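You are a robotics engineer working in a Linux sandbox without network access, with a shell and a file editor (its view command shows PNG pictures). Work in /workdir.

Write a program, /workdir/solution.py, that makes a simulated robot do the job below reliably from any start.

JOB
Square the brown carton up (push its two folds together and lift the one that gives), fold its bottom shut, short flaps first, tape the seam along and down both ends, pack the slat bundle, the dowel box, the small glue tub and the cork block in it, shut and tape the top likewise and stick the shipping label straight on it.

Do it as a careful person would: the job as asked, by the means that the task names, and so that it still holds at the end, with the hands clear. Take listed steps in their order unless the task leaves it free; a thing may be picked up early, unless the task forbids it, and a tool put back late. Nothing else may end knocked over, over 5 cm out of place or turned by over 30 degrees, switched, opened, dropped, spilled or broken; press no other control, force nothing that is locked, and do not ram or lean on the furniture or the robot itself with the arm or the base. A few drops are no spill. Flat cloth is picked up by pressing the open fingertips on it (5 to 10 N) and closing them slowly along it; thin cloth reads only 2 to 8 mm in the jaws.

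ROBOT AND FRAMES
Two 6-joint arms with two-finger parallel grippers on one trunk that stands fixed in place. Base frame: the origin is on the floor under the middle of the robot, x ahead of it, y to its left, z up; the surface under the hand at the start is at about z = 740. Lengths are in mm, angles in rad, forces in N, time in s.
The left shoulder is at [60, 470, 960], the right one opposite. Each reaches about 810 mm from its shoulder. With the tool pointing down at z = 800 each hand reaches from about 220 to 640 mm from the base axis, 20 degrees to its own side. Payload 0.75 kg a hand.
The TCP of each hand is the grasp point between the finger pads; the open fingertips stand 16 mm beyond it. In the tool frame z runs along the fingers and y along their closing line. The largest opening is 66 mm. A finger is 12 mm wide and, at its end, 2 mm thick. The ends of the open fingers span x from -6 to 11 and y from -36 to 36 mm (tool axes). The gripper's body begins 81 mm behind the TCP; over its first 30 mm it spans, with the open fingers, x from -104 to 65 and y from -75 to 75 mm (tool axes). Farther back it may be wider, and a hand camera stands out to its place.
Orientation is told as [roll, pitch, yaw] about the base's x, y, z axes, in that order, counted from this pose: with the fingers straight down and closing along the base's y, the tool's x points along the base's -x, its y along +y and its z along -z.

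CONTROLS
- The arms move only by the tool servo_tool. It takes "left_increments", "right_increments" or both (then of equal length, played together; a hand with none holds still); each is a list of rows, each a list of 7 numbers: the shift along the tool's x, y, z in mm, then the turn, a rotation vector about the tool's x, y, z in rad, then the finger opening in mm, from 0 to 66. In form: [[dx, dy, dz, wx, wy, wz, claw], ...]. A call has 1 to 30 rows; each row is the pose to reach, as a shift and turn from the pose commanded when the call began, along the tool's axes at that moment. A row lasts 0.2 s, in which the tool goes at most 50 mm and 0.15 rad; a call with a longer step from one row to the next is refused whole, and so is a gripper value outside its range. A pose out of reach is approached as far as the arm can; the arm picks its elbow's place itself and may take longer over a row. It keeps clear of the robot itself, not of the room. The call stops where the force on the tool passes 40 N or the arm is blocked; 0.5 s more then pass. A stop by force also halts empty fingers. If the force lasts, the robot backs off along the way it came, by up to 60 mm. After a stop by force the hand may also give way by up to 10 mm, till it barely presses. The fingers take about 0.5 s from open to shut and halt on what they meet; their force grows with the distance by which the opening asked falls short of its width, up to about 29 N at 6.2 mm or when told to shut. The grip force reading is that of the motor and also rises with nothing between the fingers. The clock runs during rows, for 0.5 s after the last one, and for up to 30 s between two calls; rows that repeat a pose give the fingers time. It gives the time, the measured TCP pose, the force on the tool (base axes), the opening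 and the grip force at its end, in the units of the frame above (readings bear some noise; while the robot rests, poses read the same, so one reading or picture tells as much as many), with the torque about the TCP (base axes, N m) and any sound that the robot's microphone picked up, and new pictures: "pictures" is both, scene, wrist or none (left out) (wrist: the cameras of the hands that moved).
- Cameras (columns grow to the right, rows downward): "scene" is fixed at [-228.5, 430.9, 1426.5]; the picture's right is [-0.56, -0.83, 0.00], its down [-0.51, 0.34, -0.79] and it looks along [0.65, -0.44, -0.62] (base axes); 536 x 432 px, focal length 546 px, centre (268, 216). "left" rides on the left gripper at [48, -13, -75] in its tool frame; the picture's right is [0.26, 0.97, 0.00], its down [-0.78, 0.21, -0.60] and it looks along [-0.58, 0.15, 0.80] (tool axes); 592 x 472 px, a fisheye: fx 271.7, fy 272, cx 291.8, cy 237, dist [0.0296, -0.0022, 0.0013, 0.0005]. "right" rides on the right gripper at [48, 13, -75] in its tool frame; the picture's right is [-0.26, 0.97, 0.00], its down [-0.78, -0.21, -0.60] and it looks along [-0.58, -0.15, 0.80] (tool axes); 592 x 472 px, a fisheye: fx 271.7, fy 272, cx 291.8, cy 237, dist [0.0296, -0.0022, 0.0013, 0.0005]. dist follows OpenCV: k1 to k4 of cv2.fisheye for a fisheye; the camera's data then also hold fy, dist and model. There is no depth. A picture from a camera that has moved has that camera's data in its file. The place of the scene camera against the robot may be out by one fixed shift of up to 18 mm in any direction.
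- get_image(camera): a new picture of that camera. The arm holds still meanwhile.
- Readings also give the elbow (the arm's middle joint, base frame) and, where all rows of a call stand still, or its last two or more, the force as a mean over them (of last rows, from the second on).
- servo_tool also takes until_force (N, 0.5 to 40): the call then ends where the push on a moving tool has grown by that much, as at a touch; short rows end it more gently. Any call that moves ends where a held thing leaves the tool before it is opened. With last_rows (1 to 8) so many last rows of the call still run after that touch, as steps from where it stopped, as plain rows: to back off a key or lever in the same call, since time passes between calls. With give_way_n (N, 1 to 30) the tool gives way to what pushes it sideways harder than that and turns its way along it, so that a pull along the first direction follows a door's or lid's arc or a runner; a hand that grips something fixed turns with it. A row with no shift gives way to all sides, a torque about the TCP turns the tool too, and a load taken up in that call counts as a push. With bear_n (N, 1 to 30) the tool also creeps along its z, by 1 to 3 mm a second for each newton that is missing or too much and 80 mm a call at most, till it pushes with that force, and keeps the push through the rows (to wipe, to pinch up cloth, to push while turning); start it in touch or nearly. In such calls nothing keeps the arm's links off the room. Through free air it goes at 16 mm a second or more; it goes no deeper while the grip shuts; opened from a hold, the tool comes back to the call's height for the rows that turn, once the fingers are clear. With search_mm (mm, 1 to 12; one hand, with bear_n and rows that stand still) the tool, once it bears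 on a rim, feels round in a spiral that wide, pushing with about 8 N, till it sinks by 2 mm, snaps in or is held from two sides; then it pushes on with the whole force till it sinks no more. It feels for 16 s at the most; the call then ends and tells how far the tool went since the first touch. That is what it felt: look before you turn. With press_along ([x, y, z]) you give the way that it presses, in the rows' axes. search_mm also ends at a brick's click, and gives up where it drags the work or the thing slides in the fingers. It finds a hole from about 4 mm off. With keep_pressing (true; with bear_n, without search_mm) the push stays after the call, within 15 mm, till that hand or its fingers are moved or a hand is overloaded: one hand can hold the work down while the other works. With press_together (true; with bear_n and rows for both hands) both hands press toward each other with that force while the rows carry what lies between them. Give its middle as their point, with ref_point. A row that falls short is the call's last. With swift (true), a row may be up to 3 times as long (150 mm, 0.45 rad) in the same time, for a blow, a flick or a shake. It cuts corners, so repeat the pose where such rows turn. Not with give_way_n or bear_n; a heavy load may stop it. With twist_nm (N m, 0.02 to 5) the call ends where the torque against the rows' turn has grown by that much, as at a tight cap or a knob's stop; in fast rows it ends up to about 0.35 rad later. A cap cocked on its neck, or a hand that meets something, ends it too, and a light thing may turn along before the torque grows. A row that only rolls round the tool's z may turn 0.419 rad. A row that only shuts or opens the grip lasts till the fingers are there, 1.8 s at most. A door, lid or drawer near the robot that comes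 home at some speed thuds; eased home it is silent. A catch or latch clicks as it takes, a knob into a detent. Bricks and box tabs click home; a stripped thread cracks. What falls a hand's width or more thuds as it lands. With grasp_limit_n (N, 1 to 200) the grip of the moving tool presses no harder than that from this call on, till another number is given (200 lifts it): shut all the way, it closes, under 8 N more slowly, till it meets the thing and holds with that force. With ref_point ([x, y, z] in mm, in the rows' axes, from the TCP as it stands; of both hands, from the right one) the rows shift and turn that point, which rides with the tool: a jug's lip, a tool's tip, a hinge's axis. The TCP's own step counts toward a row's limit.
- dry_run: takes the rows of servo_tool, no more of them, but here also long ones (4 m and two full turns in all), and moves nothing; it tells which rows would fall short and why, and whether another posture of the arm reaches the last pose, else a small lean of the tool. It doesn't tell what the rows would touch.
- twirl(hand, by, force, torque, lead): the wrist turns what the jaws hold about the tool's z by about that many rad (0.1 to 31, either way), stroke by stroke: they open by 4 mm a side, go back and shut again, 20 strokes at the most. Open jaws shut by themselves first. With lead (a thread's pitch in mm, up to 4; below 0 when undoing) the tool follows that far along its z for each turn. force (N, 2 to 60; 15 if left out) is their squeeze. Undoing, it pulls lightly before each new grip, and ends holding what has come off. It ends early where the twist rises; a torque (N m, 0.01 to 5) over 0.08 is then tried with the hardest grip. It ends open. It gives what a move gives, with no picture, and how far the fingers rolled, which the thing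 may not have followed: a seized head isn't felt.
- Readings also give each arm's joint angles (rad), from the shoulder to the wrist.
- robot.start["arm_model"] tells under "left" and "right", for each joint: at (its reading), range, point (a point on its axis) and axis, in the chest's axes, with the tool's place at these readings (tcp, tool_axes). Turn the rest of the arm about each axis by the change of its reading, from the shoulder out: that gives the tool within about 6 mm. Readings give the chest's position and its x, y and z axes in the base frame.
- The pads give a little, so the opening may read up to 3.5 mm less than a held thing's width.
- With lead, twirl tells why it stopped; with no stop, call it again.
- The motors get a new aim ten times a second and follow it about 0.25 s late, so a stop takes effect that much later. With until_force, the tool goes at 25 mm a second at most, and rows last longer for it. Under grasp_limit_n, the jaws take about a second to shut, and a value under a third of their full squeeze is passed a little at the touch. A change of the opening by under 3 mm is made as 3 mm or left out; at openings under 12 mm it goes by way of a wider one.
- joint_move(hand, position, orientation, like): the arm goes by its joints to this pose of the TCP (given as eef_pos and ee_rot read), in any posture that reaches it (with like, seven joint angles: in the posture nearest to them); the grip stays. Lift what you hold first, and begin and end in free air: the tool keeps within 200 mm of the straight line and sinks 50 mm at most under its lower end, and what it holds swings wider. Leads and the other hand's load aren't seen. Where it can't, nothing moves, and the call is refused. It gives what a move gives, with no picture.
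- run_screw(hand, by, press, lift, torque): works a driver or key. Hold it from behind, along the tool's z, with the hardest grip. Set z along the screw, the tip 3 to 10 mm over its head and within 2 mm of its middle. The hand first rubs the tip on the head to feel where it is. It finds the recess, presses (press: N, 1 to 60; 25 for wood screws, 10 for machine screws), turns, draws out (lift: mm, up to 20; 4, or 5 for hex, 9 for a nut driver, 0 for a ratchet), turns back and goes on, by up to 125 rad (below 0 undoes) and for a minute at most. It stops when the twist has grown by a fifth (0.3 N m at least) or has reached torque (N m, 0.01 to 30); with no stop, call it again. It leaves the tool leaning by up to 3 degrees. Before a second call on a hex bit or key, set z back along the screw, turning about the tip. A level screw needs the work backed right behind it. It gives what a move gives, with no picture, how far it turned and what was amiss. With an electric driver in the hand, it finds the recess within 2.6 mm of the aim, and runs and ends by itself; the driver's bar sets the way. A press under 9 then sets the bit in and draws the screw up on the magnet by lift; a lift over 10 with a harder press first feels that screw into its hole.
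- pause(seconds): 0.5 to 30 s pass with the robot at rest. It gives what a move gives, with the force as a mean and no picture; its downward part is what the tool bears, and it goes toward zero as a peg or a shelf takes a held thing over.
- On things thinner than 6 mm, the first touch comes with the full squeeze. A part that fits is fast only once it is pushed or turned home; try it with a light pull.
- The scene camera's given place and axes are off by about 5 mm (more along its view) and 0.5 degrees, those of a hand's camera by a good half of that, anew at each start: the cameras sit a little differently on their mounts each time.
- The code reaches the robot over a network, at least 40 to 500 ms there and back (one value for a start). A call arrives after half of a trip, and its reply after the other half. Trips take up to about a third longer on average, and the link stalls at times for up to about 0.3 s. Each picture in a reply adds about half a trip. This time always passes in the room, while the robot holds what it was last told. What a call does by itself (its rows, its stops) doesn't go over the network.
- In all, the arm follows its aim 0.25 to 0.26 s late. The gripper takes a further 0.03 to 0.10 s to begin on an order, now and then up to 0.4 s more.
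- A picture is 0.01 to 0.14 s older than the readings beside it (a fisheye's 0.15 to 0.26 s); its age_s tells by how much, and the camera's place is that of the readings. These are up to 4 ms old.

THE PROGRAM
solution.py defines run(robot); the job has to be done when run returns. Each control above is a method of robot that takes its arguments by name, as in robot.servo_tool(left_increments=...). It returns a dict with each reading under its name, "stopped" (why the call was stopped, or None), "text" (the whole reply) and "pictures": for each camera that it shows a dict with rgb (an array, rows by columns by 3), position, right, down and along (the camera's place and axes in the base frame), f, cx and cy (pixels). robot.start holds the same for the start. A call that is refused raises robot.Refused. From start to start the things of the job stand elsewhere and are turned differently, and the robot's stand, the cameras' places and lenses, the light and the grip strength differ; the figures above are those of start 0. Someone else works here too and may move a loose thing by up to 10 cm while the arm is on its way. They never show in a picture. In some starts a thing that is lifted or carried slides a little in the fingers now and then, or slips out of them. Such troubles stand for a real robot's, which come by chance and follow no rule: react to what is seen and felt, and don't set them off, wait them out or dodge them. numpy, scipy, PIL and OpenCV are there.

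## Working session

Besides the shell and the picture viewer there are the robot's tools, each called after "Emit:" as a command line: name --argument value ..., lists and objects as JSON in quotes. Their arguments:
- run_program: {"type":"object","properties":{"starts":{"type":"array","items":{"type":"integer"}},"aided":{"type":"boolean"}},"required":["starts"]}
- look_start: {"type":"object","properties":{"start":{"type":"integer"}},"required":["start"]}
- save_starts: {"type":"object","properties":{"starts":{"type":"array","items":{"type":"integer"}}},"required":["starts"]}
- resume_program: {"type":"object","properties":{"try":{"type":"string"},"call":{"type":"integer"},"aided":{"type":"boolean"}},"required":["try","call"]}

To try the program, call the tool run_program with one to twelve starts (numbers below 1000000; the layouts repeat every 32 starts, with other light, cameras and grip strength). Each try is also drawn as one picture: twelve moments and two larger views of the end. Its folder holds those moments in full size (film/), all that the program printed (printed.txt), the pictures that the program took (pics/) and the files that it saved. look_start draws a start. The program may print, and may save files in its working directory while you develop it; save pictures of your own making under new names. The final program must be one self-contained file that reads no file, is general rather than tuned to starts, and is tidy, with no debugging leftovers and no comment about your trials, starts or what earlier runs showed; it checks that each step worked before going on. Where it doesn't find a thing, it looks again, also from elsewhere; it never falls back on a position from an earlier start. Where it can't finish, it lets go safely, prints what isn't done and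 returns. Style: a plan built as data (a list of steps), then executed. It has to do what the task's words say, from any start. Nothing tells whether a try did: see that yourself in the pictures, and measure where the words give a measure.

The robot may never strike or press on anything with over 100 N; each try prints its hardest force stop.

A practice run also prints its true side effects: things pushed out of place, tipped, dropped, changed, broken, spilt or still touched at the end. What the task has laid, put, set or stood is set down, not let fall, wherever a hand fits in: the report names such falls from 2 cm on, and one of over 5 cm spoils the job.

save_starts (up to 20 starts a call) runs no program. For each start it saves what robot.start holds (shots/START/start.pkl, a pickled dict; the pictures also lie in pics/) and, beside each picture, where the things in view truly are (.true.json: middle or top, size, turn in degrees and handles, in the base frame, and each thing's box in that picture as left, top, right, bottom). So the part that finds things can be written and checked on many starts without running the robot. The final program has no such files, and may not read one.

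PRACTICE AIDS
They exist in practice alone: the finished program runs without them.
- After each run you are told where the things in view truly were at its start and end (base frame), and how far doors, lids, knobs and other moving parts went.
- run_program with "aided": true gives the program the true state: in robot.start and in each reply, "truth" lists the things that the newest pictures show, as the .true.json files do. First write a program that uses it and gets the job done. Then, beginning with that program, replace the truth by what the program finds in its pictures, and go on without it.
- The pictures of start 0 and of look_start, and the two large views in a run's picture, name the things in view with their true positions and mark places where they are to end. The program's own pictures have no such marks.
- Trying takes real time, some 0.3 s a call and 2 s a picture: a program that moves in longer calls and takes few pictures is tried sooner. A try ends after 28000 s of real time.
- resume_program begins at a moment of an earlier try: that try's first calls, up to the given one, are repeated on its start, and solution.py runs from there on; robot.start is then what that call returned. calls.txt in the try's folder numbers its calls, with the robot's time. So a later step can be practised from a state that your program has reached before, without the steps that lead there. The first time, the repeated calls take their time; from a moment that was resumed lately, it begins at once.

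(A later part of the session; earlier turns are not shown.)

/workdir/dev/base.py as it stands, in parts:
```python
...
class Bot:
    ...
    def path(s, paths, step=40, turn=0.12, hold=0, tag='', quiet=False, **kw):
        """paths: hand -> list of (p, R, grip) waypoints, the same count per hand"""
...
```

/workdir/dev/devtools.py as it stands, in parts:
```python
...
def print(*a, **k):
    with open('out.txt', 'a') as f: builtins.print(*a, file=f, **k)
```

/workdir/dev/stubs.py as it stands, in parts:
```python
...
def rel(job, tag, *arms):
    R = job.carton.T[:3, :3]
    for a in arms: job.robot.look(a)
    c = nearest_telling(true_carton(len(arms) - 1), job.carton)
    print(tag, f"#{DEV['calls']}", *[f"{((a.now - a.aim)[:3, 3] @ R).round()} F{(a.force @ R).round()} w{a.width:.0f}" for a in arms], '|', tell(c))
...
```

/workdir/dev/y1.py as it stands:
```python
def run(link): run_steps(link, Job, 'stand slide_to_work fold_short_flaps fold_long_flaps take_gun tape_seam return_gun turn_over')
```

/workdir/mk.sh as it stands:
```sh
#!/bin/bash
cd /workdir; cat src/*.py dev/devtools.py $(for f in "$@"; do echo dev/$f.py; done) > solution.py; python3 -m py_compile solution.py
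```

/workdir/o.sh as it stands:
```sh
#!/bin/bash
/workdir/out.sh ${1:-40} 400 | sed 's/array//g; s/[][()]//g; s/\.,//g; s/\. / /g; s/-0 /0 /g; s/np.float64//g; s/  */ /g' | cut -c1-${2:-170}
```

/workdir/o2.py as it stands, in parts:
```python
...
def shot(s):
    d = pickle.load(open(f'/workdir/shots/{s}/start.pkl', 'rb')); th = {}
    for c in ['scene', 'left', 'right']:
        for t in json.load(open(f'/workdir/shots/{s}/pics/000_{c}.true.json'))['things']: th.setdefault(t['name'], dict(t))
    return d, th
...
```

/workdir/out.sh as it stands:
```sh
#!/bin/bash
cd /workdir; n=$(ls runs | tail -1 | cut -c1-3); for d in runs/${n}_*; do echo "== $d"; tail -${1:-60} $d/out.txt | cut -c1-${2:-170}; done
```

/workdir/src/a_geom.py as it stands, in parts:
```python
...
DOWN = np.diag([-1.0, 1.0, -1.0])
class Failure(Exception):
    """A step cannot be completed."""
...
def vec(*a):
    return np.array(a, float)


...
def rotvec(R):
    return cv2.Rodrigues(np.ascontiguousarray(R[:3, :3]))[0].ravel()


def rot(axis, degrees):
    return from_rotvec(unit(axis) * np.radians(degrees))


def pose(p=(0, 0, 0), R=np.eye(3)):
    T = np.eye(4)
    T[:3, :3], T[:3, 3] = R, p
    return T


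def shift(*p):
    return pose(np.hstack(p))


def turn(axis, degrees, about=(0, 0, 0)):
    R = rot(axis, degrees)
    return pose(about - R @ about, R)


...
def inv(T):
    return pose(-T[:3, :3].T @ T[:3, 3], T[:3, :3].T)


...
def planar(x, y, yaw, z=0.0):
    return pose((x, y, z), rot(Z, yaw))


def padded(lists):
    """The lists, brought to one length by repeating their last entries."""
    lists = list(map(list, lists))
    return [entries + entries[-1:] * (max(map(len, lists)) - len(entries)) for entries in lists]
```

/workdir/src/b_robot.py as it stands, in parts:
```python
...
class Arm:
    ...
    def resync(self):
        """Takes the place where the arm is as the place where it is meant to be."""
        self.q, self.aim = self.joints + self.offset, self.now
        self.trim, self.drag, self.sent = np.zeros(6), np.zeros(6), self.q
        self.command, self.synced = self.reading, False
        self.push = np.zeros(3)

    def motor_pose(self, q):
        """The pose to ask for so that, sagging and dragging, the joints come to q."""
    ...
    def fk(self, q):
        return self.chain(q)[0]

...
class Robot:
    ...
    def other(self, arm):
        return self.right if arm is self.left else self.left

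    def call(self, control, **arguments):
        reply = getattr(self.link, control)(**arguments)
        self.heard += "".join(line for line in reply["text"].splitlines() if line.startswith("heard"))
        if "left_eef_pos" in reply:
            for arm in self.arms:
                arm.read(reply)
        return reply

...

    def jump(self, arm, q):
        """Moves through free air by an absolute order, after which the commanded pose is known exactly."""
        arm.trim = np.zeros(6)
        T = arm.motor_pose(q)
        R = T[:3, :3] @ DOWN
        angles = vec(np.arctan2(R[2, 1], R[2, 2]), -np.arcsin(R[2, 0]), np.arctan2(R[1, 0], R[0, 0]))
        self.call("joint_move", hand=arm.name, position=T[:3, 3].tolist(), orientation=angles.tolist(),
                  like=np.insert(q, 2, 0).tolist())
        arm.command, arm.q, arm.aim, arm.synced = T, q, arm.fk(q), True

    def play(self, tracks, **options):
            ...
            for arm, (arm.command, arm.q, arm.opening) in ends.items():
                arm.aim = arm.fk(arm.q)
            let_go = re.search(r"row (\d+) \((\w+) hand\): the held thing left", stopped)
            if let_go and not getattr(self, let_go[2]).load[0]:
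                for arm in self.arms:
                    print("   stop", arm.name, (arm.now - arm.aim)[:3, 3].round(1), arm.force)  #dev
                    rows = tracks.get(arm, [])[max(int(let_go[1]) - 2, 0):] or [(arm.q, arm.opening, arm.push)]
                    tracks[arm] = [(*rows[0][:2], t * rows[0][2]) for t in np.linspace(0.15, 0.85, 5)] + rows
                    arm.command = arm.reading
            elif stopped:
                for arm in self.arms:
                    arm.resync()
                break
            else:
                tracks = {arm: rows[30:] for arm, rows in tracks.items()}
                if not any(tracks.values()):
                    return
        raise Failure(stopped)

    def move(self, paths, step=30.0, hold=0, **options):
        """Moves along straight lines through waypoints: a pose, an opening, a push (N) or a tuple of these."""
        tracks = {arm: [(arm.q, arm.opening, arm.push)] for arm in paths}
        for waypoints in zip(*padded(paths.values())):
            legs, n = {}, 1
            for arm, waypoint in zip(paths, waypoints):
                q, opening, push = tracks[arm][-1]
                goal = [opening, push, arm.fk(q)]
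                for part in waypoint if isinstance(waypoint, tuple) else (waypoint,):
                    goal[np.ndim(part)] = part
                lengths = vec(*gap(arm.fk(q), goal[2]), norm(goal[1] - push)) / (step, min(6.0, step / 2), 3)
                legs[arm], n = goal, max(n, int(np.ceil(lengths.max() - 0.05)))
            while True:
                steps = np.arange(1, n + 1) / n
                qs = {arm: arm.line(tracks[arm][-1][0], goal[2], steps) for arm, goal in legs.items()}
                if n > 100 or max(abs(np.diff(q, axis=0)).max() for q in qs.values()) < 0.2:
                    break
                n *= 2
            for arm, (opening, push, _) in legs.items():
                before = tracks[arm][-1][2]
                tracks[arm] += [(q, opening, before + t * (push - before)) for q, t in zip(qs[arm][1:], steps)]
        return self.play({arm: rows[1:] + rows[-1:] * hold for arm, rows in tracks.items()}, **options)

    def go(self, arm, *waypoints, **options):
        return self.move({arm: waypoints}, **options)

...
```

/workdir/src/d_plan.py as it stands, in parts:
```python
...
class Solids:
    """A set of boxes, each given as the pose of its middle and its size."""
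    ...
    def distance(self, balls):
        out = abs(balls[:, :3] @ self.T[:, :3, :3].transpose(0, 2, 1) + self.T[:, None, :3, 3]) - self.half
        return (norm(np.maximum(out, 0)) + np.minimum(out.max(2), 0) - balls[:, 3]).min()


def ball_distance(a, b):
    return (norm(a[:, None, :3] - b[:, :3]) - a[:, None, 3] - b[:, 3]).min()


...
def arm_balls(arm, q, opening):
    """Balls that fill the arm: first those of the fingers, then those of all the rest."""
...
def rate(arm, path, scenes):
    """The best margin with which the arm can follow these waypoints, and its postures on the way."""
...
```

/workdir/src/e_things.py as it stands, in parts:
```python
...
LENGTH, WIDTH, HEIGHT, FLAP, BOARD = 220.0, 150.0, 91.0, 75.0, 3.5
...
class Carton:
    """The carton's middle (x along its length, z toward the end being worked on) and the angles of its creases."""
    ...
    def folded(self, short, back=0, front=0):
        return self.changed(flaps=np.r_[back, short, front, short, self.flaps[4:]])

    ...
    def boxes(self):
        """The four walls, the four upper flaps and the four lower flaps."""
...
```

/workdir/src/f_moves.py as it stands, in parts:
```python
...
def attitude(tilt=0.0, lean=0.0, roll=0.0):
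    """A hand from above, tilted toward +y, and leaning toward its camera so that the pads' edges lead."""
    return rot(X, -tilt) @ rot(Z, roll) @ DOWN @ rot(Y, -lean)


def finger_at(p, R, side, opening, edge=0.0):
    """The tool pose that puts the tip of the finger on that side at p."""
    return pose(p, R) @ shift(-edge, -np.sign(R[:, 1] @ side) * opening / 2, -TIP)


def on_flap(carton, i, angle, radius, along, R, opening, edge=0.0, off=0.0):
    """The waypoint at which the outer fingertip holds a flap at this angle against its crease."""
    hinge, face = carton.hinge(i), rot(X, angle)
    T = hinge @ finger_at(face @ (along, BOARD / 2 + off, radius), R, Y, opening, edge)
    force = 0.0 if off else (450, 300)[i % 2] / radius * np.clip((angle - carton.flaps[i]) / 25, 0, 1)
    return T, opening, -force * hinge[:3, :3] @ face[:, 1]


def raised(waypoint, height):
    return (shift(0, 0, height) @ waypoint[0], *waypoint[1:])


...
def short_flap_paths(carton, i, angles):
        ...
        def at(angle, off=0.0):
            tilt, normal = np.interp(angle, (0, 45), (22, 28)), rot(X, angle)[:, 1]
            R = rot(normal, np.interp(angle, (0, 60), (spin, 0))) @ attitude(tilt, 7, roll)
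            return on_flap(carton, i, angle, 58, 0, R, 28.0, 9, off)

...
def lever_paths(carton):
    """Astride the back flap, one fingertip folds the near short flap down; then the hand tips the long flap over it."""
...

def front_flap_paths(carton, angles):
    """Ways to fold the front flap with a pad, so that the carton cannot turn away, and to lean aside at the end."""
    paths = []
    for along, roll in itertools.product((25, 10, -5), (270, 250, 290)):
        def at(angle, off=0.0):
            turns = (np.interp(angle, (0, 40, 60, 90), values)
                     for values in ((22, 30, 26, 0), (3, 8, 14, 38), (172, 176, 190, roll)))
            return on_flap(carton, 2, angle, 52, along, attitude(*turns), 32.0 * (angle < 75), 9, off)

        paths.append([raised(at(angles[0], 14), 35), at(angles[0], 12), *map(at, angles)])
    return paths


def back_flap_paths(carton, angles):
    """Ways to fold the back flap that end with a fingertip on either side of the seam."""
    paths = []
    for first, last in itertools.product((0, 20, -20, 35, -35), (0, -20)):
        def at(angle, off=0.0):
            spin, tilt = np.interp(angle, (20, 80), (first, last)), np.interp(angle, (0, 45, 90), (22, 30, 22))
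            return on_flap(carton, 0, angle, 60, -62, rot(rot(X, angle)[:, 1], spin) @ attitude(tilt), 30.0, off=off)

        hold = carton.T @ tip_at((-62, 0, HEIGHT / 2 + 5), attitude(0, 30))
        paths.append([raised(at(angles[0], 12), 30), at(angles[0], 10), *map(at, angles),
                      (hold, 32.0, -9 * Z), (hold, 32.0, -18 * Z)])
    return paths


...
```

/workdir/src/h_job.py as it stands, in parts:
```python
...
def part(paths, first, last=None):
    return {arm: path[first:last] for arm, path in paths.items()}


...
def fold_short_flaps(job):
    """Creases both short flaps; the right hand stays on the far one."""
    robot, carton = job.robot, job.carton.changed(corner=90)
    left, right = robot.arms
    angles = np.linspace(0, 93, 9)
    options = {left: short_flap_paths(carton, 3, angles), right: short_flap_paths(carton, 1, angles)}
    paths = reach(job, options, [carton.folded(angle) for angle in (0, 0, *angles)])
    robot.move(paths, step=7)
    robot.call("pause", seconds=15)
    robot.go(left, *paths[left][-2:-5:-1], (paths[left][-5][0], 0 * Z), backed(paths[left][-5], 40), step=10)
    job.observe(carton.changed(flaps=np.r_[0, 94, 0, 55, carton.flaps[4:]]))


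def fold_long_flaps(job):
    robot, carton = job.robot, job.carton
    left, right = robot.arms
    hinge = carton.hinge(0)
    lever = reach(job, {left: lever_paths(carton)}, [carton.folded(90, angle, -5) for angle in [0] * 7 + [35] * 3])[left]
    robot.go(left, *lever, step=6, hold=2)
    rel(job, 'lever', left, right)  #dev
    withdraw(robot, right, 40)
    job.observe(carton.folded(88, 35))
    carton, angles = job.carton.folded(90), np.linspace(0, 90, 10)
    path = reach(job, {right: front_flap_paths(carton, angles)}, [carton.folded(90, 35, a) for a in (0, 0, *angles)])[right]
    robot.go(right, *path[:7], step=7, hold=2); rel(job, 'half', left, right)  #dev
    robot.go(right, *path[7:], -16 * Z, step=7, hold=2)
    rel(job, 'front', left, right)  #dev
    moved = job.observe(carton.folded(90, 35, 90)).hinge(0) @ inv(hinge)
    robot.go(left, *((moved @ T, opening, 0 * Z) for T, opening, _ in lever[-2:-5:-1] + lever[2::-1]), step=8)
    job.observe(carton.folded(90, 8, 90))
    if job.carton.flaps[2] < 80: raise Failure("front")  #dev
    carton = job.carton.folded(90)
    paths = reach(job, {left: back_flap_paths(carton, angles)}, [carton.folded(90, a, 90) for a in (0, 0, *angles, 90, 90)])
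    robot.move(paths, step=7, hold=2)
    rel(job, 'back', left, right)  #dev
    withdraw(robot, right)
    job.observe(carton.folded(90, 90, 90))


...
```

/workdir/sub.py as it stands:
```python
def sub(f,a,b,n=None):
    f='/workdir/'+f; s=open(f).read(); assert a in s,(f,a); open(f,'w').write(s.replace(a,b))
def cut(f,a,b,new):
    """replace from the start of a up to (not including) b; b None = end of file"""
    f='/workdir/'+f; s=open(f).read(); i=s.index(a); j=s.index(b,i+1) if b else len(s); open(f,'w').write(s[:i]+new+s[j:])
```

```bash
cd /workdir; python3 - <<'EOF'
from sub import *
f='src/f_moves.py'
cut(f,'def front_flap_paths','def back_flap_paths','''def front_flap_paths(carton, angles):
    """Ways to fold the front flap with a pad, from which the carton cannot slide away."""
    paths = []
    for along, lean, roll in itertools.product((20, 0, -20), (20, 10), (-25, 0)):
        def at(angle, off=0.0):
            tilt, spin, radius = (np.interp(angle, (0, 45, 90), values)
                                  for values in ((22, 34, 28), (0, 0, roll), (54, 52, 38)))
            return on_flap(carton, 2, angle, radius, along, attitude(tilt, lean, spin), 30.0, 9, off)

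        paths.append([raised(at(angles[0], 12), 35), at(angles[0], 12), *map(at, angles)])
    return paths


''')
EOF
python3 design2.py | head -2; ./mk.sh stubs y1; python3 dry.py 65 fold_short_flaps | cut -c1-150 | head -5
```

```text
-33 380  6 13 19 20 19 20 / 6 13 19 20 18 |  6 13 19 20 19 20 / 6 13 19 20 18 |  6 12 19 20 19 20 / 6 12 19 20 17
-33 400  6 13 19 20 19  8 / 6 13 19 20 19 |  6 12 19 20 19 19 / 6 12 19 20 19 |  5 12 19 20 19 20 / 6 12 19 20 19
  pick 16.5 {'left': ([0], array([ 1.03,  0.27,  1.4 , -0.25,  1.  ,  0.5 ]))}
  pick 19.3 {'right': ([4], array([ 0.68,  0.09,  1.68,  0.49,  1.15, -2.08]))}
  pick 20.0 {'left': ([0], array([0.79, 0.68, 0.72, 0.38, 1.66, 0.23]))}
ok fold_long_flaps 50.6
  L gun False [462.0, -291.0, 769.0] 10.0 0
```

Emit:
resume_program --try "065_start15" --call 122 --aided true

```text
start 15: the program ran to its end; ended at 257 s after 30 calls; force stops 0; side effects: pk carton front bottom is still touched; picture: runs/066_start15/film.png
truly, at the start (base frame, mm): brown carton middle [433.0, 75.0, 742.0], turned -90.0 degrees; slat bundle middle [451.0, 364.0, 755.0], turned -178.0 degrees; brown carton inside top [393.0, 75.0, 818.0], turned -90.0 degrees; dowel box middle [431.0, 476.0, 757.0], turned 71.0 degrees; small glue tub middle [609.0, 54.0, 757.0], turned 3.0 degrees; cork block middle [610.0, 206.0, 754.0], turned 98.0 degrees; shipping label middle [493.0, -445.0, 815.0], turned -90.0 degrees; brown carton back bottom flap middle [349.0, -75.0, 751.0], turned to 0.0 degrees (shut 90.0, open 0.0); brown carton back wall middle [433.0, -75.0, 751.0], turned to 178.0 degrees (shut 90.0, open 0.0); brown carton left wall middle [433.0, 110.0, 748.0], turned to 2.0 degrees (shut 90.0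, open 0.0); brown carton left top flap middle [513.0, 110.0, 748.0], turned to 0.0 degrees (shut 90.0, open 0.0); brown carton left bottom flap middle [353.0, 110.0, 748.0], turned to 0.0 degrees (shut 90.0, open 0.0); brown carton front bottom flap middle [349.0, 75.0, 742.0], turned to 0.0 degrees (shut 90.0, open 0.0); brown carton back top flap middle [517.0, -75.0, 751.0], turned to 0.0 degrees (shut 90.0, open 0.0); brown carton front top flap middle [517.0, 75.0, 742.0], turned to 0.0 degrees (shut 90.0, open 0.0); red tape gun middle [462.0, -291.0, 769.0], turned 10.0 degrees
truly, at the end (base frame, mm): brown carton middle [388.0, -134.0, 861.0], turned -16.0 degrees; slat bundle middle [451.0, 364.0, 755.0], turned -178.0 degrees; brown carton inside top [409.0, -61.0, 902.0], turned -16.0 degrees; dowel box middle [431.0, 476.0, 757.0], turned 71.0 degrees; small glue tub middle [609.0, 54.0, 757.0], turned 3.0 degrees; cork block middle [610.0, 206.0, 754.0], turned 98.0 degrees; shipping label middle [493.0, -445.0, 815.0], turned -90.0 degrees; brown carton front bottom flap middle [398.0, -99.0, 916.0], turned to 76.3 degrees (shut 90.0, open 0.0); brown carton left bottom flap middle [340.0, -43.0, 904.0], turned to 89.3 degrees (shut 90.0, open 0.0); brown carton back bottom flap middle [433.0, 3.0, 946.0], turned to 12.4 degrees (shut 90.0, open 0.0); brown carton right bottom flap middle [482.0, -81.0, 905.0], turned to 88.3 degrees (shut 90.0, open 0.0); brown carton left wall middle [304.0, -30.0, 862.0], turned to 88.0 degrees (shut 90.0, open 0.0); brown carton back wall middle [435.0, 12.0, 863.0], turned to 92.0 degrees (shut 90.0, open 0.0); brown carton right wall middle [519.0, -92.0, 862.0], turned to 88.0 degrees (shut 90.0, open 0.0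); brown carton front top flap middle [389.0, -129.0, 777.0], turned to 7.2 degrees (shut 90.0, open 0.0); brown carton left top flap middle [304.0, -29.0, 782.0], turned to 0.0 degrees (shut 90.0, open 0.0)
truly, parts that move: brown carton back bottom flap turns from 90 (shut) to 0 (open) degrees: 0 at the start, -1.5 to 33.1 on the way, 12.4 at the end; brown carton back wall turns from 90 (shut) to 0 (open) degrees: 178 at the start, 91.6 to 178 on the way, 92 at the end; brown carton left wall turns from 90 (shut) to 0 (open) degrees: 2 at the start, 2 to 88.4 on the way, 88 at the end; brown carton left top flap turns from 90 (shut) to 0 (open) degrees: 0 at the start, 0 to 0 on the way, 0 at the end; brown carton left bottom flap turns from 90 (shut) to 0 (open) degrees: 0 at the start, 0 to 96.3 on the way, 89.3 at the end; brown carton front bottom flap turns from 90 (shut) to 0 (open) degrees: 0 at the start, -1.5 to 76.3 on the way, 76.3 at the end; brown carton back top flap turns from 90 (shut) to 0 (open) degrees: 0 at the start, -1.4 to 1.9 on the way, -1.4 at the end; brown carton front top flap turns from 90 (shut) to 0 (open) degrees: 0 at the start, -0.4 to 7.2 on the way, 7.2 at the end
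```

```bash
cd /workdir; ./o.sh 70 170 | grep -v pick
```

```text
== runs/066_start15
restored 065_start15/ck_213.6_438.pkl fold_short_flaps 0.2
lever #130 1 5 1 F-2 5 5 w13 -1 -1 -2 F-1 0 3 w28 | 392 -71 863 yaw -33.9 z 0 0 1 corner 87.4 32 95 -1 93 0 0 0 0.
 C #134 392 -72 864 yaw -33.9 z 0 0 1 corner 87.5 33 88 -1 93 0 0 0 0.
 ! 139 stopped in row 12 left hand: the held thing left the tool; the commanded pose is now the measured one 'stopped in row 12 left hand: the held thing left the tool; t
 stop left 3.4 4.4 1.1 0 0.6 1.2
 stop right -6.8 -15.5 10.8 -1.5 -3 1.7
half #142 3 4 5 F2 2 3 w12 6 4 12 F 2 -2 5 w29 | 415 -56 863 yaw -16.3 z 0 0 1 corner 87.4 29 88 20 88 0 0 0 0.
front #145 2 -2 4 F 2 -1 1 w12 4 7 13 F 0 3 11 w29 | 412 -64 863 yaw -16.0 z 0 0 1 corner 88.0 26 88 70 89 -1 0 6 0.
 C #148 412 -64 863 yaw -16.1 z 0 0 1 corner 88.0 25 88 70 89 -1 0 6 0.
 C #152 411 -66 864 yaw -16.0 z 0 -0.01 1 corner 88.0 12 88 76 89 -1 0 7 0.
FAILURE fold_long_flaps front
```

```bash
cd /workdir; cat > /tmp/t.py <<'EOF'
from o2 import *
A=np.linspace(0,90,7); res=[]
cs=[Carton(planar(392,-65,-33,z),90).folded(60) for z in (789,862)]
Ls=[arm_balls(LA,rate(LA,lever_paths(c)[0],[Solids([])])[1][-1],12) for c in cs]
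for tilt,lean,roll,op in itertools.product((0,15,30,45),(-45,-30,30,45,55),(0,-30,-60,-90,180,150,120),(0.,)):
    o=[]
    for c,L in zip(cs,Ls):
        p=[on_flap(c,2,a,52,64,attitude(tilt,lean,roll),op,0) for a in A]
        m,qs=rate(RA,p,[Solids(c.folded(90,35,a).boxes()) for a in A])
        if not qs: break
        o+=[round(m),round(min(ball_distance(L,arm_balls(RA,q,w[1])) for q,w in zip(qs,p)))]
    else:
        R=attitude(tilt,lean,roll); fin=Solids([c.boxes()[6]]).distance(arm_balls(RA,qs[0],op)[8:])
        res.append((min(o),tilt,lean,roll,o,round(fin),np.degrees(np.arcsin(R[1])).round(),np.degrees(np.arcsin(R[2])).round()))
for r in sorted(res,key=lambda r:-r[0])[:16]: print(*r)
EOF
./py /tmp/t.py
```

```text
34 45 -30 120 [34, 35, 34, 35] 9 [-10. -21. -67.] [ 62.  21. -18.]
30 30 -45 120 [30, 38, 30, 38] 8 [-10. -26. -62.] [ 67.  14. -18.]
25 45 30 -60 [25, 43, 25, 43] 9 [ 10.  21. -67.] [-62. -21. -18.]
24 45 -30 180 [24, 26, 24, 26] 1 [ 21. -45. -38.] [ 21.  45. -38.]
23 0 55 -60 [23, 27, 23, 27] 2 [ 30.  30. -45.] [-55.   0. -35.]
23 15 45 -60 [23, 26, 23, 26] 4 [ 24.  29. -51.] [-57.  -7. -32.]
21 30 45 -60 [21, 43, 21, 43] 8 [ 10.  26. -62.] [-67. -14. -18.]
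21 45 -30 150 [21, 30, 21, 30] 6 [  3. -38. -52.] [ 41.  38. -26.]
20 15 55 -60 [20, 42, 20, 42] 6 [ 16.  29. -56.] [-67.  -7. -22.]
20 15 55 -90 [20, 33, 24, 33] 9 [ 20.   0. -70.] [-70.  -0. -20.]
19 45 30 0 [19, 30, 19, 30] 1 [-21.  45. -38.] [-21. -45. -38.]
17 15 -45 120 [30, 17, 26, 17] 4 [-24. -29. -51.] [ 57.   7. -32.]
16 0 -45 150 [16, 17, 16, 17] -4 [-21. -60. -21.] [ 45.   0. -45.]
16 0 45 -30 [16, 23, 16, 23] -4 [ 21.  60. -21.] [-45.   0. -45.]
16 30 30 0 [22, 16, 22, 16] -2 [-14.  60. -26.] [-26. -30. -49.]
16 30 30 -30 [16, 18, 16, 18] 3 [  7.  49. -41.] [-41. -26. -39.]
```

```bash
cd /workdir; python3 - <<'EOF'
from sub import *
f='src/f_moves.py'
cut(f,'def on_flap','def raised','''def on_flap(carton, i, angle, radius, along, R, opening, off=0.0):
    """The waypoint at which the outer fingertip holds a flap at this angle against its crease."""
    hinge, face = carton.hinge(i), rot(X, angle)
    edge = np.interp(face[:, 1] @ R[:, 0], (-0.1, 0.1), (9, -6))
    T = hinge @ finger_at(face @ (along, BOARD / 2 + off, radius), R, Y, opening, edge)
    force = 0.0 if off else (450, 300)[i % 2] / radius * np.clip((angle - carton.flaps[i]) / 25, 0, 1)
    return T, opening, -force * hinge[:3, :3] @ face[:, 1]


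''')
sub(f,'R, 28.0, 9, off','R, 28.0, off')
cut(f,'def front_flap_paths','def back_flap_paths','''def front_flap_paths(carton, angles):
    """Ways to fold the front flap right opposite the other hand, so that the carton does not turn."""
    return [[raised(on_flap(carton, 2, 0, 54, 66, R, 0.0, 14), height) for height in (20, 0)]
            + [on_flap(carton, 2, angle, np.interp(angle, (50, 90), (54, 42)), 66, R, 0.0) for angle in angles]
            for R in (attitude(10, 48, -60), attitude(25, 45, -60), attitude(10, 55, -80), attitude(10, 42, -45))]


''')
sub('src/b_robot.py','''                    arm.command = arm.reading
''','''                    arm.push = 0 * Z
                    self.jump(arm, rows[0][0])
''')
sub('src/h_job.py','-16 * Z, step=7','-22 * Z, step=7')
EOF
python3 design2.py | head -2; ./mk.sh stubs y1; python3 dry.py 65 fold_short_flaps | cut -c1-150 | head -5
```

```text
-33 380  6 12 20  1 19 20 / 6 12 20  1 18 |  6 12 20  1 19 20 / 6 12 20  1 18 |  5 12 20  1 19 20 / 6 12 20  1 17
-33 400  6 12 20  1 19  8 / 6 12 20  1 19 |  5 12 20  1 19 19 / 6 12 20  1 19 |  5 12 20  1 19 20 / 6 12 20  1 19
  pick 16.5 {'left': ([0], array([ 1.03,  0.27,  1.4 , -0.25,  1.  ,  0.5 ]))}
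  pick 18.4 {'right': ([1], array([ 0.74, -0.1 ,  2.43, -1.16, -0.63,  0.58]))}
  pick 0.0 {'left': ([0], array([0.79, 0.69, 0.71, 0.38, 1.66, 0.23]))}
ok fold_long_flaps 54.4
  L gun False [462.0, -291.0, 769.0] 10.0 0
```

```bash
cd /workdir; sed -i 's/angle, 60, -62, rot/angle, 60, -70, rot/; s/tip_at((-62, 0, HEIGHT/tip_at((-74, 0, HEIGHT/' src/f_moves.py; ./mk.sh stubs y1; python3 dry.py 65 fold_short_flaps | cut -c1-50 | head -4
```

```text
  pick 16.5 {'left': ([0], array([ 1.03,  0.27,  1
  pick 18.4 {'right': ([1], array([ 0.74, -0.1 ,  
  pick 1.6 {'left': ([0], array([0.79, 0.64, 0.79,
ok fold_long_flaps 54.4
```

Emit:
resume_program --try "065_start15" --call 122 --aided true

```text
start 15: the program ran to its end; ended at 259 s after 33 calls; force stops 0; side effects: none; picture: runs/067_start15/film.png
truly, at the start (base frame, mm): brown carton middle [433.0, 75.0, 742.0], turned -90.0 degrees; slat bundle middle [451.0, 364.0, 755.0], turned -178.0 degrees; brown carton inside top [393.0, 75.0, 818.0], turned -90.0 degrees; dowel box middle [431.0, 476.0, 757.0], turned 71.0 degrees; small glue tub middle [609.0, 54.0, 757.0], turned 3.0 degrees; cork block middle [610.0, 206.0, 754.0], turned 98.0 degrees; shipping label middle [493.0, -445.0, 815.0], turned -90.0 degrees; brown carton back bottom flap middle [349.0, -75.0, 751.0], turned to 0.0 degrees (shut 90.0, open 0.0); brown carton back wall middle [433.0, -75.0, 751.0], turned to 178.0 degrees (shut 90.0, open 0.0); brown carton left wall middle [433.0, 110.0, 748.0], turned to 2.0 degrees (shut 90.0, open 0.0); brown carton left top flap middle [513.0, 110.0, 748.0], turned to 0.0 degrees (shut 90.0, open 0.0); brown carton left bottom flap middle [353.0, 110.0, 748.0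], turned to 0.0 degrees (shut 90.0, open 0.0); brown carton front bottom flap middle [349.0, 75.0, 742.0], turned to 0.0 degrees (shut 90.0, open 0.0); brown carton back top flap middle [517.0, -75.0, 751.0], turned to 0.0 degrees (shut 90.0, open 0.0); brown carton front top flap middle [517.0, 75.0, 742.0], turned to 0.0 degrees (shut 90.0, open 0.0); red tape gun middle [462.0, -291.0, 769.0], turned 10.0 degrees
truly, at the end (base frame, mm): brown carton middle [371.0, -101.0, 861.0], turned -37.0 degrees; slat bundle middle [451.0, 364.0, 755.0], turned -178.0 degrees; brown carton inside top [417.0, -39.0, 901.0], turned -37.0 degrees; dowel box middle [431.0, 476.0, 757.0], turned 71.0 degrees; small glue tub middle [609.0, 54.0, 757.0], turned 3.0 degrees; cork block middle [610.0, 206.0, 754.0], turned 98.0 degrees; shipping label middle [493.0, -445.0, 815.0], turned -90.0 degrees; brown carton front bottom flap middle [374.0, -97.0, 945.0], turned to 6.5 degrees (shut 90.0, open 0.0); brown carton left bottom flap middle [357.0, 5.0, 913.0], turned to 75.8 degrees (shut 90.0, open 0.0); brown carton left wall middle [328.0, 27.0, 861.0], turned to 89.4 degrees (shut 90.0, open 0.0); brown carton back bottom flap middle [459.0, 14.0, 944.0], turned to 13.4 degrees (shut 90.0, open 0.0); brown carton front top flap middle [372.0, -100.0, 778.0], turned to 1.3 degrees (shut 90.0, open 0.0); brown carton left top flap middle [328.0, 27.0, 782.0], turned to 0.0 degrees (shut 90.0, open 0.0); brown carton right bottom flap middle [477.0, -84.0, 910.0], turned to 80.4 degrees (shut 90.0, open 0.0); brown carton back wall middle [464.0, 22.0, 861.0], turned to 90.6 degrees (shut 90.0, open 0.0); brown carton right wall middle [507.0, -106.0, 861.0], turned to 89.4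 degrees (shut 90.0, open 0.0)
truly, parts that move: brown carton back bottom flap turns from 90 (shut) to 0 (open) degrees: 0 at the start, -1.5 to 38.3 on the way, 13.4 at the end; brown carton back wall turns from 90 (shut) to 0 (open) degrees: 178 at the start, 90.6 to 178 on the way, 90.6 at the end; brown carton left wall turns from 90 (shut) to 0 (open) degrees: 2 at the start, 2 to 89.4 on the way, 89.4 at the end; brown carton left top flap turns from 90 (shut) to 0 (open) degrees: 0 at the start, 0 to 0 on the way, 0 at the end; brown carton left bottom flap turns from 90 (shut) to 0 (open) degrees: 0 at the start, 0 to 94.5 on the way, 75.8 at the end; brown carton front bottom flap turns from 90 (shut) to 0 (open) degrees: 0 at the start, -1.5 to 18.8 on the way, 6.5 at the end; brown carton back top flap turns from 90 (shut) to 0 (open) degrees: 0 at the start, -0.4 to 8.5 on the way, 0.5 at the end; brown carton front top flap turns from 90 (shut) to 0 (open) degrees: 0 at the start, -0.4 to 2.8 on the way, 1.3 at the end
```

```bash
cd /workdir; ./o.sh 70 170 | grep -v pick
```

```text
== runs/067_start15
restored 065_start15/ck_213.6_438.pkl fold_short_flaps 0.2
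lever #130 1 4 2 F-3 6 6 w12 -1 -1 -2 F0 0 3 w28 | 392 -71 863 yaw -33.9 z 0 0 1 corner 87.4 32 95 -1 92 0 0 1 0.
 C #134 392 -71 863 yaw -33.8 z 0 0 1 corner 87.5 32 88 -1 92 0 0 1 0.
 ! 138 stopped left hand: the held thing left the tool; the commanded pose is now the measured one 'stopped left hand: the held thing left the tool; the commanded pose is
half #145 6 21 3 F1 5 2 w12 2 -3 -7 F 1 -15 4 w0 | 410 -57 863 yaw -31.9 z 0 0 1 corner 87.4 34 88 19 89 8 0 0 0.
front #148 9 25 5 F3 4 2 w12 -3 -14 -28 F-1 -4 2 w0 | 415 -49 864 yaw -34.3 z 0 0 1 corner 87.8 38 88 7 89 2 0 3 0.
 C #151 415 -49 864 yaw -34.4 z 0 0 1 corner 87.8 38 88 7 89 2 0 3 0.
 C #155 418 -45 863 yaw -36.7 z 0 0 1 corner 89.4 13 80 6 76 0 0 1 0.
FAILURE fold_long_flaps front
```

```bash
cd /workdir; python3 - <<'EOF'
from sub import *
f='src/b_robot.py'
cut(f,'    def jump(self','    def move(self','''    def stop_of(self, reply):
        """Raises if a call was stopped, unless only a flap left the gap between the fingers of an empty hand."""
        stopped = reply["stopped"] or ("out of reach" if "out of reach" in reply["text"] else "")
        if stopped and not any(f"({arm.name} hand): the held thing" in stopped for arm in self.arms if not arm.load[0]):
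            for arm in self.arms:
                arm.resync()
            raise Failure(stopped)
        return stopped

    def jump(self, arm, q):
        """Moves by an absolute order, after which the commanded pose is known exactly."""
        arm.trim = np.zeros(6)
        T = arm.motor_pose(q)
        R = T[:3, :3] @ DOWN
        angles = vec(np.arctan2(R[2, 1], R[2, 2]), -np.arcsin(R[2, 0]), np.arctan2(R[1, 0], R[0, 0]))
        reply = self.call("joint_move", hand=arm.name, position=T[:3, 3].tolist(), orientation=angles.tolist(),
                          like=np.insert(q, 2, 0).tolist())
        arm.command, arm.q, arm.aim, arm.synced = T, q, arm.fk(q), True
        if self.stop_of(reply):
            for each in (self.other(arm), arm):
                self.jump(each, each.q)

    def play(self, tracks, **options):
        """Runs rows of (joint angles, opening, push) for one or both arms."""
        tracks = dict(zip(tracks, padded(tracks.values())))
        while any(tracks.values()):
            arguments, ends, done = dict(options), {}, 30
            for arm, rows in tracks.items():
                increments = arguments[arm.name + "_increments"] = []
                for arm.q, arm.opening, arm.push in rows[:done]:
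                    ends[arm] = arm.motor_pose(arm.q)
                    step = inv(arm.command) @ ends[arm]
                    increments.append([*step[:3, 3].tolist(), *rotvec(step).tolist(), float(arm.opening)])
            reply = self.call("servo_tool", **arguments)
            for arm in tracks:
                arm.command, arm.aim = ends[arm], arm.fk(arm.q)
            if self.stop_of(reply):
                row = re.search(r"row (\\d+)", reply["stopped"])
                done = max(min(int(row[1]) if row else done, len(increments)) - 1, 0)
                for arm, rows in tracks.items():
                    arm.q, arm.opening, arm.push = rows[done]
                for arm in self.arms:
                    self.jump(arm, arm.q)
            tracks = {arm: rows[done:] for arm, rows in tracks.items()}

''')
sub('src/h_job.py','''    robot.go(right, *path[:7], step=7, hold=2); rel(job, 'half', left, right)  #dev
    robot.go(right, *path[7:], -22 * Z, step=7, hold=2)
''','''    paths = {right: path, left: [left.push - push * (1, 1, 0) for _, _, push in path]}
    for k in (0, 3, 6, 9): robot.move(part(paths, k, k + 3), step=7, hold=2); rel(job, k, left, right)  #dev
    robot.go(right, -22 * Z)
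''')
EOF
./mk.sh stubs y1; python3 dry.py 65 fold_short_flaps | cut -c1-50 | head -4
```

```text
  pick 16.5 {'left': ([0], array([ 1.03,  0.27,  1
  pick 18.4 {'right': ([1], array([ 0.74, -0.1 ,  
  pick 1.6 {'left': ([0], array([0.79, 0.64, 0.79,
ok fold_long_flaps 57.0
```

Emit:
resume_program --try "065_start15" --call 122 --aided true

```text
start 15: the program ran to its end; ended at 263 s after 43 calls; force stops 0; side effects: pk carton front bottom is still touched; picture: runs/068_start15/film.png
truly, at the start (base frame, mm): brown carton middle [433.0, 75.0, 742.0], turned -90.0 degrees; slat bundle middle [451.0, 364.0, 755.0], turned -178.0 degrees; brown carton inside top [393.0, 75.0, 818.0], turned -90.0 degrees; dowel box middle [431.0, 476.0, 757.0], turned 71.0 degrees; small glue tub middle [609.0, 54.0, 757.0], turned 3.0 degrees; cork block middle [610.0, 206.0, 754.0], turned 98.0 degrees; shipping label middle [493.0, -445.0, 815.0], turned -90.0 degrees; brown carton back bottom flap middle [349.0, -75.0, 751.0], turned to 0.0 degrees (shut 90.0, open 0.0); brown carton back wall middle [433.0, -75.0, 751.0], turned to 178.0 degrees (shut 90.0, open 0.0); brown carton left wall middle [433.0, 110.0, 748.0], turned to 2.0 degrees (shut 90.0, open 0.0); brown carton left top flap middle [513.0, 110.0, 748.0], turned to 0.0 degrees (shut 90.0, open 0.0); brown carton left bottom flap middle [353.0, 110.0, 748.0], turned to 0.0 degrees (shut 90.0, open 0.0); brown carton front bottom flap middle [349.0, 75.0, 742.0], turned to 0.0 degrees (shut 90.0, open 0.0); brown carton back top flap middle [517.0, -75.0, 751.0], turned to 0.0 degrees (shut 90.0, open 0.0); brown carton front top flap middle [517.0, 75.0, 742.0], turned to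 0.0 degrees (shut 90.0, open 0.0); red tape gun middle [462.0, -291.0, 769.0], turned 10.0 degrees
truly, at the end (base frame, mm): brown carton middle [347.0, -133.0, 861.0], turned -33.0 degrees; slat bundle middle [451.0, 364.0, 755.0], turned -178.0 degrees; brown carton inside top [389.0, -69.0, 901.0], turned -33.0 degrees; dowel box middle [431.0, 476.0, 757.0], turned 71.0 degrees; small glue tub middle [609.0, 54.0, 757.0], turned 3.0 degrees; cork block middle [610.0, 206.0, 754.0], turned 98.0 degrees; shipping label middle [493.0, -445.0, 815.0], turned -90.0 degrees; brown carton left bottom flap middle [329.0, -31.0, 903.0], turned to 90.0 degrees (shut 90.0, open 0.0); brown carton front bottom flap middle [368.0, -101.0, 907.0], turned to 90.3 degrees (shut 90.0, open 0.0); brown carton left wall middle [298.0, -9.0, 861.0], turned to 87.4 degrees (shut 90.0, open 0.0); brown carton back bottom flap middle [431.0, -15.0, 944.0], turned to 13.3 degrees (shut 90.0, open 0.0); brown carton right bottom flap middle [454.0, -109.0, 903.0], turned to 90.0 degrees (shut 90.0, open 0.0); brown carton left top flap middle [298.0, -9.0, 781.0], turned to 0.0 degrees (shut 90.0, open 0.0); brown carton back wall middle [436.0, -8.0, 861.0], turned to 92.6 degrees (shut 90.0, open 0.0); brown carton right wall middle [485.0, -131.0, 861.0], turned to 87.4 degrees (shut 90.0, open 0.0); brown carton back top flap middle [437.0, -6.0, 778.0], turned to -2.5 degrees (shut 90.0, open 0.0)
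truly, parts that move: brown carton back bottom flap turns from 90 (shut) to 0 (open) degrees: 0 at the start, -1.5 to 34.4 on the way, 13.3 at the end; brown carton back wall turns from 90 (shut) to 0 (open) degrees: 178 at the start, 91.5 to 178 on the way, 92.6 at the end; brown carton left wall turns from 90 (shut) to 0 (open) degrees: 2 at the start, 2 to 88.5 on the way, 87.4 at the end; brown carton left top flap turns from 90 (shut) to 0 (open) degrees: 0 at the start, 0 to 0 on the way, 0 at the end; brown carton left bottom flap turns from 90 (shut) to 0 (open) degrees: 0 at the start, 0 to 96.8 on the way, 90 at the end; brown carton front bottom flap turns from 90 (shut) to 0 (open) degrees: 0 at the start, -1.5 to 90.3 on the way, 90.3 at the end; brown carton back top flap turns from 90 (shut) to 0 (open) degrees: 0 at the start, -2.5 to 2.1 on the way, -2.5 at the end; brown carton front top flap turns from 90 (shut) to 0 (open) degrees: 0 at the start, -0.4 to 1.9 on the way, 1.4 at the end
```

```bash
cd /workdir; ./o.sh 70 170 | grep -v pick
```

```text
== runs/068_start15
restored 065_start15/ck_213.6_438.pkl fold_short_flaps 0.2
lever #130 0 4 1 F-2 5 5 w12 -1 -1 -2 F0 -1 4 w28 | 392 -72 863 yaw -33.8 z 0 0 1 corner 87.4 33 95 -1 94 0 0 1 0.
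 C #134 392 -72 863 yaw -33.7 z 0 0 1 corner 87.4 33 88 -1 94 0 0 1 0.
0 #143 0 2 0 F0 4 5 w12 0 -1 -2 F 0 -6 1 w0 | 391 -73 863 yaw -33.6 z 0 0 1 corner 87.4 33 88 0 94 0 0 2 0.
 ! 144 stopped in row 4 left hand: the held thing left the tool; the commanded pose is now the measured one 'stopped in row 4 left hand: the held thing left the tool; the
3 #149 1 5 0 F-1 8 10 w11 1 -2 -2 F 0 -12 3 w0 | 395 -70 863 yaw -33.0 z 0 0 1 corner 87.4 34 88 27 94 2 0 1 0.
6 #152 1 3 0 F1 2 9 w11 1 0 1 F 0 -8 7 w0 | 394 -71 863 yaw -33.1 z 0 0 1 corner 87.4 34 88 59 95 0 0 1 0.
9 #155 1 3 0 F 1 0 7 w12 -1 0 1 F0 1 9 w0 | 394 -71 863 yaw -33.0 z 0 0 1 corner 87.4 34 90 90 96 0 0 1 0.
front #158 1 3 -1 F1 1 8 w12 -1 0 0 F 0 3 18 w0 | 394 -72 863 yaw -33.0 z 0 0 1 corner 87.4 34 90 90 96 0 0 1 0.
 C #161 394 -72 863 yaw -32.9 z 0 0 1 corner 87.4 34 90 90 96 0 0 1 0.
 C #165 392 -75 863 yaw -33.0 z 0 0 1 corner 87.4 13 90 90 90 -2 0 1 0.
left 34, 27, -99, -99, 40, 27, -99, -99, 28, 27
 ease 56, 50, 50, 52, 55, 52, 47, 43, 40, 38, 38, 38, 43, 43
 dist 86, 61, 57, 60, 63, 68, 73, 77, 80, 80, 79, 75, 66, 66
FAILURE fold_long_flaps the hands cannot get there
```

```bash
cd /workdir; python3 - <<'EOF'
from sub import *
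sub('src/f_moves.py','''            + [on_flap(carton, 2, angle, np.interp(angle, (50, 90), (54, 42)), 66, R, 0.0) for angle in angles]''','''            + [on_flap(carton, 2, angle, 54 - aside, 66 - aside, R, 0.0)
               for angle, aside in zip(angles, np.interp(angles, (50, 90), (0, 18)))]''')
sub('src/h_job.py','''    for k in (0, 3, 6, 9): robot.move(part(paths, k, k + 3), step=7, hold=2); rel(job, k, left, right)  #dev
    robot.go(right, -22 * Z)
    rel(job, 'front', left, right)  #dev
''','''    robot.move(paths, step=7)
    robot.go(right, -22 * Z)
''')
sub('src/h_job.py','''    if job.carton.flaps[2] < 80: raise Failure("front")  #dev
    carton = job.carton.folded(90)
''','''

def fold_back_flap(job):
    robot, carton, angles = job.robot, job.carton.folded(90), np.linspace(0, 90, 10)
    left, right = robot.arms
''')
sub('src/h_job.py','def fold_long_flaps','def fold_front_flap')
sub('dev/y1.py','fold_long_flaps','fold_front_flap fold_back_flap')
EOF
./mk.sh stubs y1; python3 dry.py 65 fold_short_flaps | cut -c1-50
```

```text
  pick 16.5 {'left': ([0], array([ 1.03,  0.27,  1
  pick 18.4 {'right': ([1], array([ 0.74, -0.1 ,  
ok fold_front_flap 38.8
  pick 15.1 {'left': ([0], array([0.79, 0.64, 0.79
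ok fold_back_flap 53.6
  L gun False [462.0, -291.0, 769.0] 10.0 0
  pick 16.2 {'right': ([4], array([ 0.58,  0.18,  
ok take_gun 70.0
  pick 20.0 {'right': ([0], array([ 0.51,  0.23,  
  pick 20.0 {'left': ([0], array([ 0.69,  0.88,  0
ok tape_seam 134.8
  pick 14.1 {'right': ([4], array([ 0.58,  0.08,  
  L gun False [462.0, -291.0, 769.0] 10.0 0
ok return_gun 164.0
  pick 13.9 {'left': ([0], array([0.57, 1.08, 0.72
ok turn_over 196.6
```

Emit:
resume_program --try "065_start15" --call 122 --aided true

```text
start 15: the program ran to its end; ended at 292 s after 53 calls; force stops 0; side effects: pk carton back bottom is still touched; pk carton front bottom is still touched; picture: runs/069_start15/film.png
truly, at the start (base frame, mm): brown carton middle [433.0, 75.0, 742.0], turned -90.0 degrees; slat bundle middle [451.0, 364.0, 755.0], turned -178.0 degrees; brown carton inside top [393.0, 75.0, 818.0], turned -90.0 degrees; dowel box middle [431.0, 476.0, 757.0], turned 71.0 degrees; small glue tub middle [609.0, 54.0, 757.0], turned 3.0 degrees; cork block middle [610.0, 206.0, 754.0], turned 98.0 degrees; shipping label middle [493.0, -445.0, 815.0], turned -90.0 degrees; brown carton back bottom flap middle [349.0, -75.0, 751.0], turned to 0.0 degrees (shut 90.0, open 0.0); brown carton back wall middle [433.0, -75.0, 751.0], turned to 178.0 degrees (shut 90.0, open 0.0); brown carton left wall middle [433.0, 110.0, 748.0], turned to 2.0 degrees (shut 90.0, open 0.0); brown carton left top flap middle [513.0, 110.0, 748.0], turned to 0.0 degrees (shut 90.0, open 0.0); brown carton left bottom flap middle [353.0, 110.0, 748.0], turned to 0.0 degrees (shut 90.0, open 0.0); brown carton front bottom flap middle [349.0, 75.0, 742.0], turned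 to 0.0 degrees (shut 90.0, open 0.0); brown carton back top flap middle [517.0, -75.0, 751.0], turned to 0.0 degrees (shut 90.0, open 0.0); brown carton front top flap middle [517.0, 75.0, 742.0], turned to 0.0 degrees (shut 90.0, open 0.0); red tape gun middle [462.0, -291.0, 769.0], turned 10.0 degrees
truly, at the end (base frame, mm): brown carton middle [342.0, -135.0, 861.0], turned -34.0 degrees; slat bundle middle [451.0, 364.0, 755.0], turned -178.0 degrees; brown carton inside top [385.0, -72.0, 901.0], turned -34.0 degrees; dowel box middle [431.0, 476.0, 757.0], turned 71.0 degrees; small glue tub middle [609.0, 54.0, 757.0], turned 3.0 degrees; cork block middle [610.0, 206.0, 754.0], turned 98.0 degrees; shipping label middle [493.0, -445.0, 815.0], turned -90.0 degrees; brown carton left bottom flap middle [325.0, -34.0, 903.0], turned to 89.7 degrees (shut 90.0, open 0.0); brown carton left wall middle [294.0, -11.0, 861.0], turned to 87.5 degrees (shut 90.0, open 0.0); brown carton front bottom flap middle [363.0, -104.0, 907.0], turned to 89.5 degrees (shut 90.0, open 0.0); red tape gun middle [460.0, -298.0, 769.0], turned 3.0 degrees; brown carton back bottom flap middle [411.0, -43.0, 907.0], turned to 89.6 degrees (shut 90.0, open 0.0); brown carton back wall middle [433.0, -11.0, 861.0], turned to 92.5 degrees (shut 90.0, open 0.0); brown carton left top flap middle [294.0, -11.0, 781.0], turned to 0.0 degrees (shut 90.0, open 0.0); label feeder middle [519.0, -445.0, 777.0], turned -90.0 degrees; brown carton front top flap middle [345.0, -132.0, 778.0], turned to 6.8 degrees (shut 90.0, open 0.0)
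truly, parts that move: brown carton back bottom flap turns from 90 (shut) to 0 (open) degrees: 0 at the start, -1.5 to 90.3 on the way, 89.6 at the end; brown carton back wall turns from 90 (shut) to 0 (open) degrees: 178 at the start, 91.5 to 178 on the way, 92.5 at the end; brown carton left wall turns from 90 (shut) to 0 (open) degrees: 2 at the start, 2 to 88.5 on the way, 87.5 at the end; brown carton left top flap turns from 90 (shut) to 0 (open) degrees: 0 at the start, 0 to 0 on the way, 0 at the end; brown carton left bottom flap turns from 90 (shut) to 0 (open) degrees: 0 at the start, 0 to 96.8 on the way, 89.7 at the end; brown carton front bottom flap turns from 90 (shut) to 0 (open) degrees: 0 at the start, -1.5 to 90.3 on the way, 89.5 at the end; brown carton back top flap turns from 90 (shut) to 0 (open) degrees: 0 at the start, -3.1 to 1.2 on the way, -0.7 at the end; brown carton front top flap turns from 90 (shut) to 0 (open) degrees: 0 at the start, -0.4 to 10 on the way, 6.8 at the end
```

```bash
cd /workdir; ./o.sh 70 170 | grep -v pick
```

```text
== runs/069_start15
restored 065_start15/ck_213.6_438.pkl fold_short_flaps 0.2
lever #130 1 4 1 F-1 5 6 w13 -1 -1 -2 F0 0 3 w28 | 392 -72 863 yaw -33.7 z 0 0 1 corner 87.4 32 95 -1 93 0 0 1 0.
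 C #134 392 -72 863 yaw -33.4 z 0 0 1 corner 87.4 32 88 -1 93 0 0 1 0.
 ! 140 stopped in row 3 left hand: the held thing left the tool; the commanded pose is now the measured one 'stopped in row 3 left hand: the held thing left the tool; the
 C #148 391 -73 863 yaw -33.5 z 0 0 1 corner 87.4 33 90 90 94 -1 0 2 0.
 C #152 389 -76 863 yaw -33.5 z 0 0 1 corner 87.4 13 90 90 90 -3 0 5 0.
CK fold_front_flap call 152 t=258
back #159 2 -6 1 F 7 -4 9 w32 0 -1 -1 F 0 3 16 w0 | 385 -82 863 yaw -33.6 z 0 0 1 corner 87.4 90 90 90 90 -3 0 10 0.
 C #163 386 -80 863 yaw -33.5 z 0 0 1 corner 87.5 90 90 90 90 -1 0 8 0.
CK fold_back_flap call 163 t=276
 L gun False 462.0, -291.0, 769.0 10.0 0
 ! 175 stopped in row 6 right hand: the held thing left the tool; the commanded pose is now the measured one 'stopped in row 6 right hand: the held thing left the tool; t
FAILURE take_gun stopped in row 6 right hand: the held thing left the tool; the commanded pose is now the measured one
```

```bash
cd /workdir; cat > /tmp/t.py <<'EOF'
from o2 import *
N=['slat bundle','dowel box','small glue tub','cork block']
S=[shot(k)[1] for k in range(32)]
print({n:{tuple(s[n]['size']) for s in S if n in s} for n in N})
print(sorted({n for s in S for n in s if not n.startswith('brown')}))
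for k,s in enumerate(S):
    o=[]
    for n in N:
        if n not in s: o.append('-'); continue
        t=s[n]; T=pose(t['centre'],rot(Z,t['yaw'])); best=None
        for tilt in (0,10,-10,20,-20):
            m=max(rate(LA,[(shift(0,0,h)@T@pose((0,0,0),rot(Z,r)@attitude(tilt,29)),60.) for h in (70,0)],[Solids([])])[0] for r in (range(0,360,30) if 'tub' in n else (0,180)))
            if m>8: best=tilt; break
        o.append(f"{t['centre'][0]:.0f},{t['centre'][1]:.0f}"+('' if best==0 else f'[{best}]'))
    print(k,*o,end=' | ' if k%2==0 else '\n')
EOF
./py /tmp/t.py
```

```text
{'slat bundle': {(140.0, 46.0, 30.0)}, 'dowel box': {(85.0, 52.0, 34.0)}, 'small glue tub': {(55.0, 55.0, 34.0)}, 'cork block': {(90.0, 50.0, 28.0)}}
['cork block', 'dowel box', 'red tape gun', 'shipping label', 'slat bundle', 'small glue tub']
0 485,258 342,241 594,128 408,394 | 1 515,337 382,453 750,412[None] 675,229[20]
2 395,321 339,501 599,429 546,237 | 3 366,324 344,459[10] 578,335 446,533[10]
4 487,263 466,383 589,445 710,353[None] | 5 466,394[10] 420,503 696,239[10] 682,426[20]
6 372,364[10] 328,547 505,551 518,361 | 7 392,342[10] 538,524 534,377 679,153[None]
8 480,361 372,490 350,337 605,232 | 9 433,175 434,341 639,296 571,196
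10 370,307[10] 331,418 510,393 574,178 | 11 356,212 557,235 613,369 678,191[None]
12 690,188[None] 393,274[10] 594,371 486,302 | 13 381,344[20] 387,486 497,477 548,347
14 652,448[10] 559,525 511,415 653,209[None] | 15 451,364 431,476 609,54[None] 610,206
16 572,187 343,318[10] 555,487 389,450 | 17 372,325[-10] 437,462 581,483 622,191
18 427,387[20] 373,518 509,478 554,576 | 19 457,171 517,351 - 354,304
20 279,285 607,399 503,197 593,205 | 21 421,221 624,302 493,389 533,256
22 359,326 352,495 461,299 541,463 | 23 433,440 551,217 361,293 596,404
24 621,138[None] 471,353 347,415 629,287 | 25 613,396 630,198[-10] 496,197 318,439
26 505,263[20] 337,395 505,418 550,101 | 27 669,221[-20] 424,431[10] 698,361 596,365
28 471,339 669,334[10] 588,217 319,467 | 29 601,235 449,251 623,342 516,387[10]
30 508,407 536,547[-10] 696,169[None] 649,368 | 31 527,299 385,332 536,433 678,329
```

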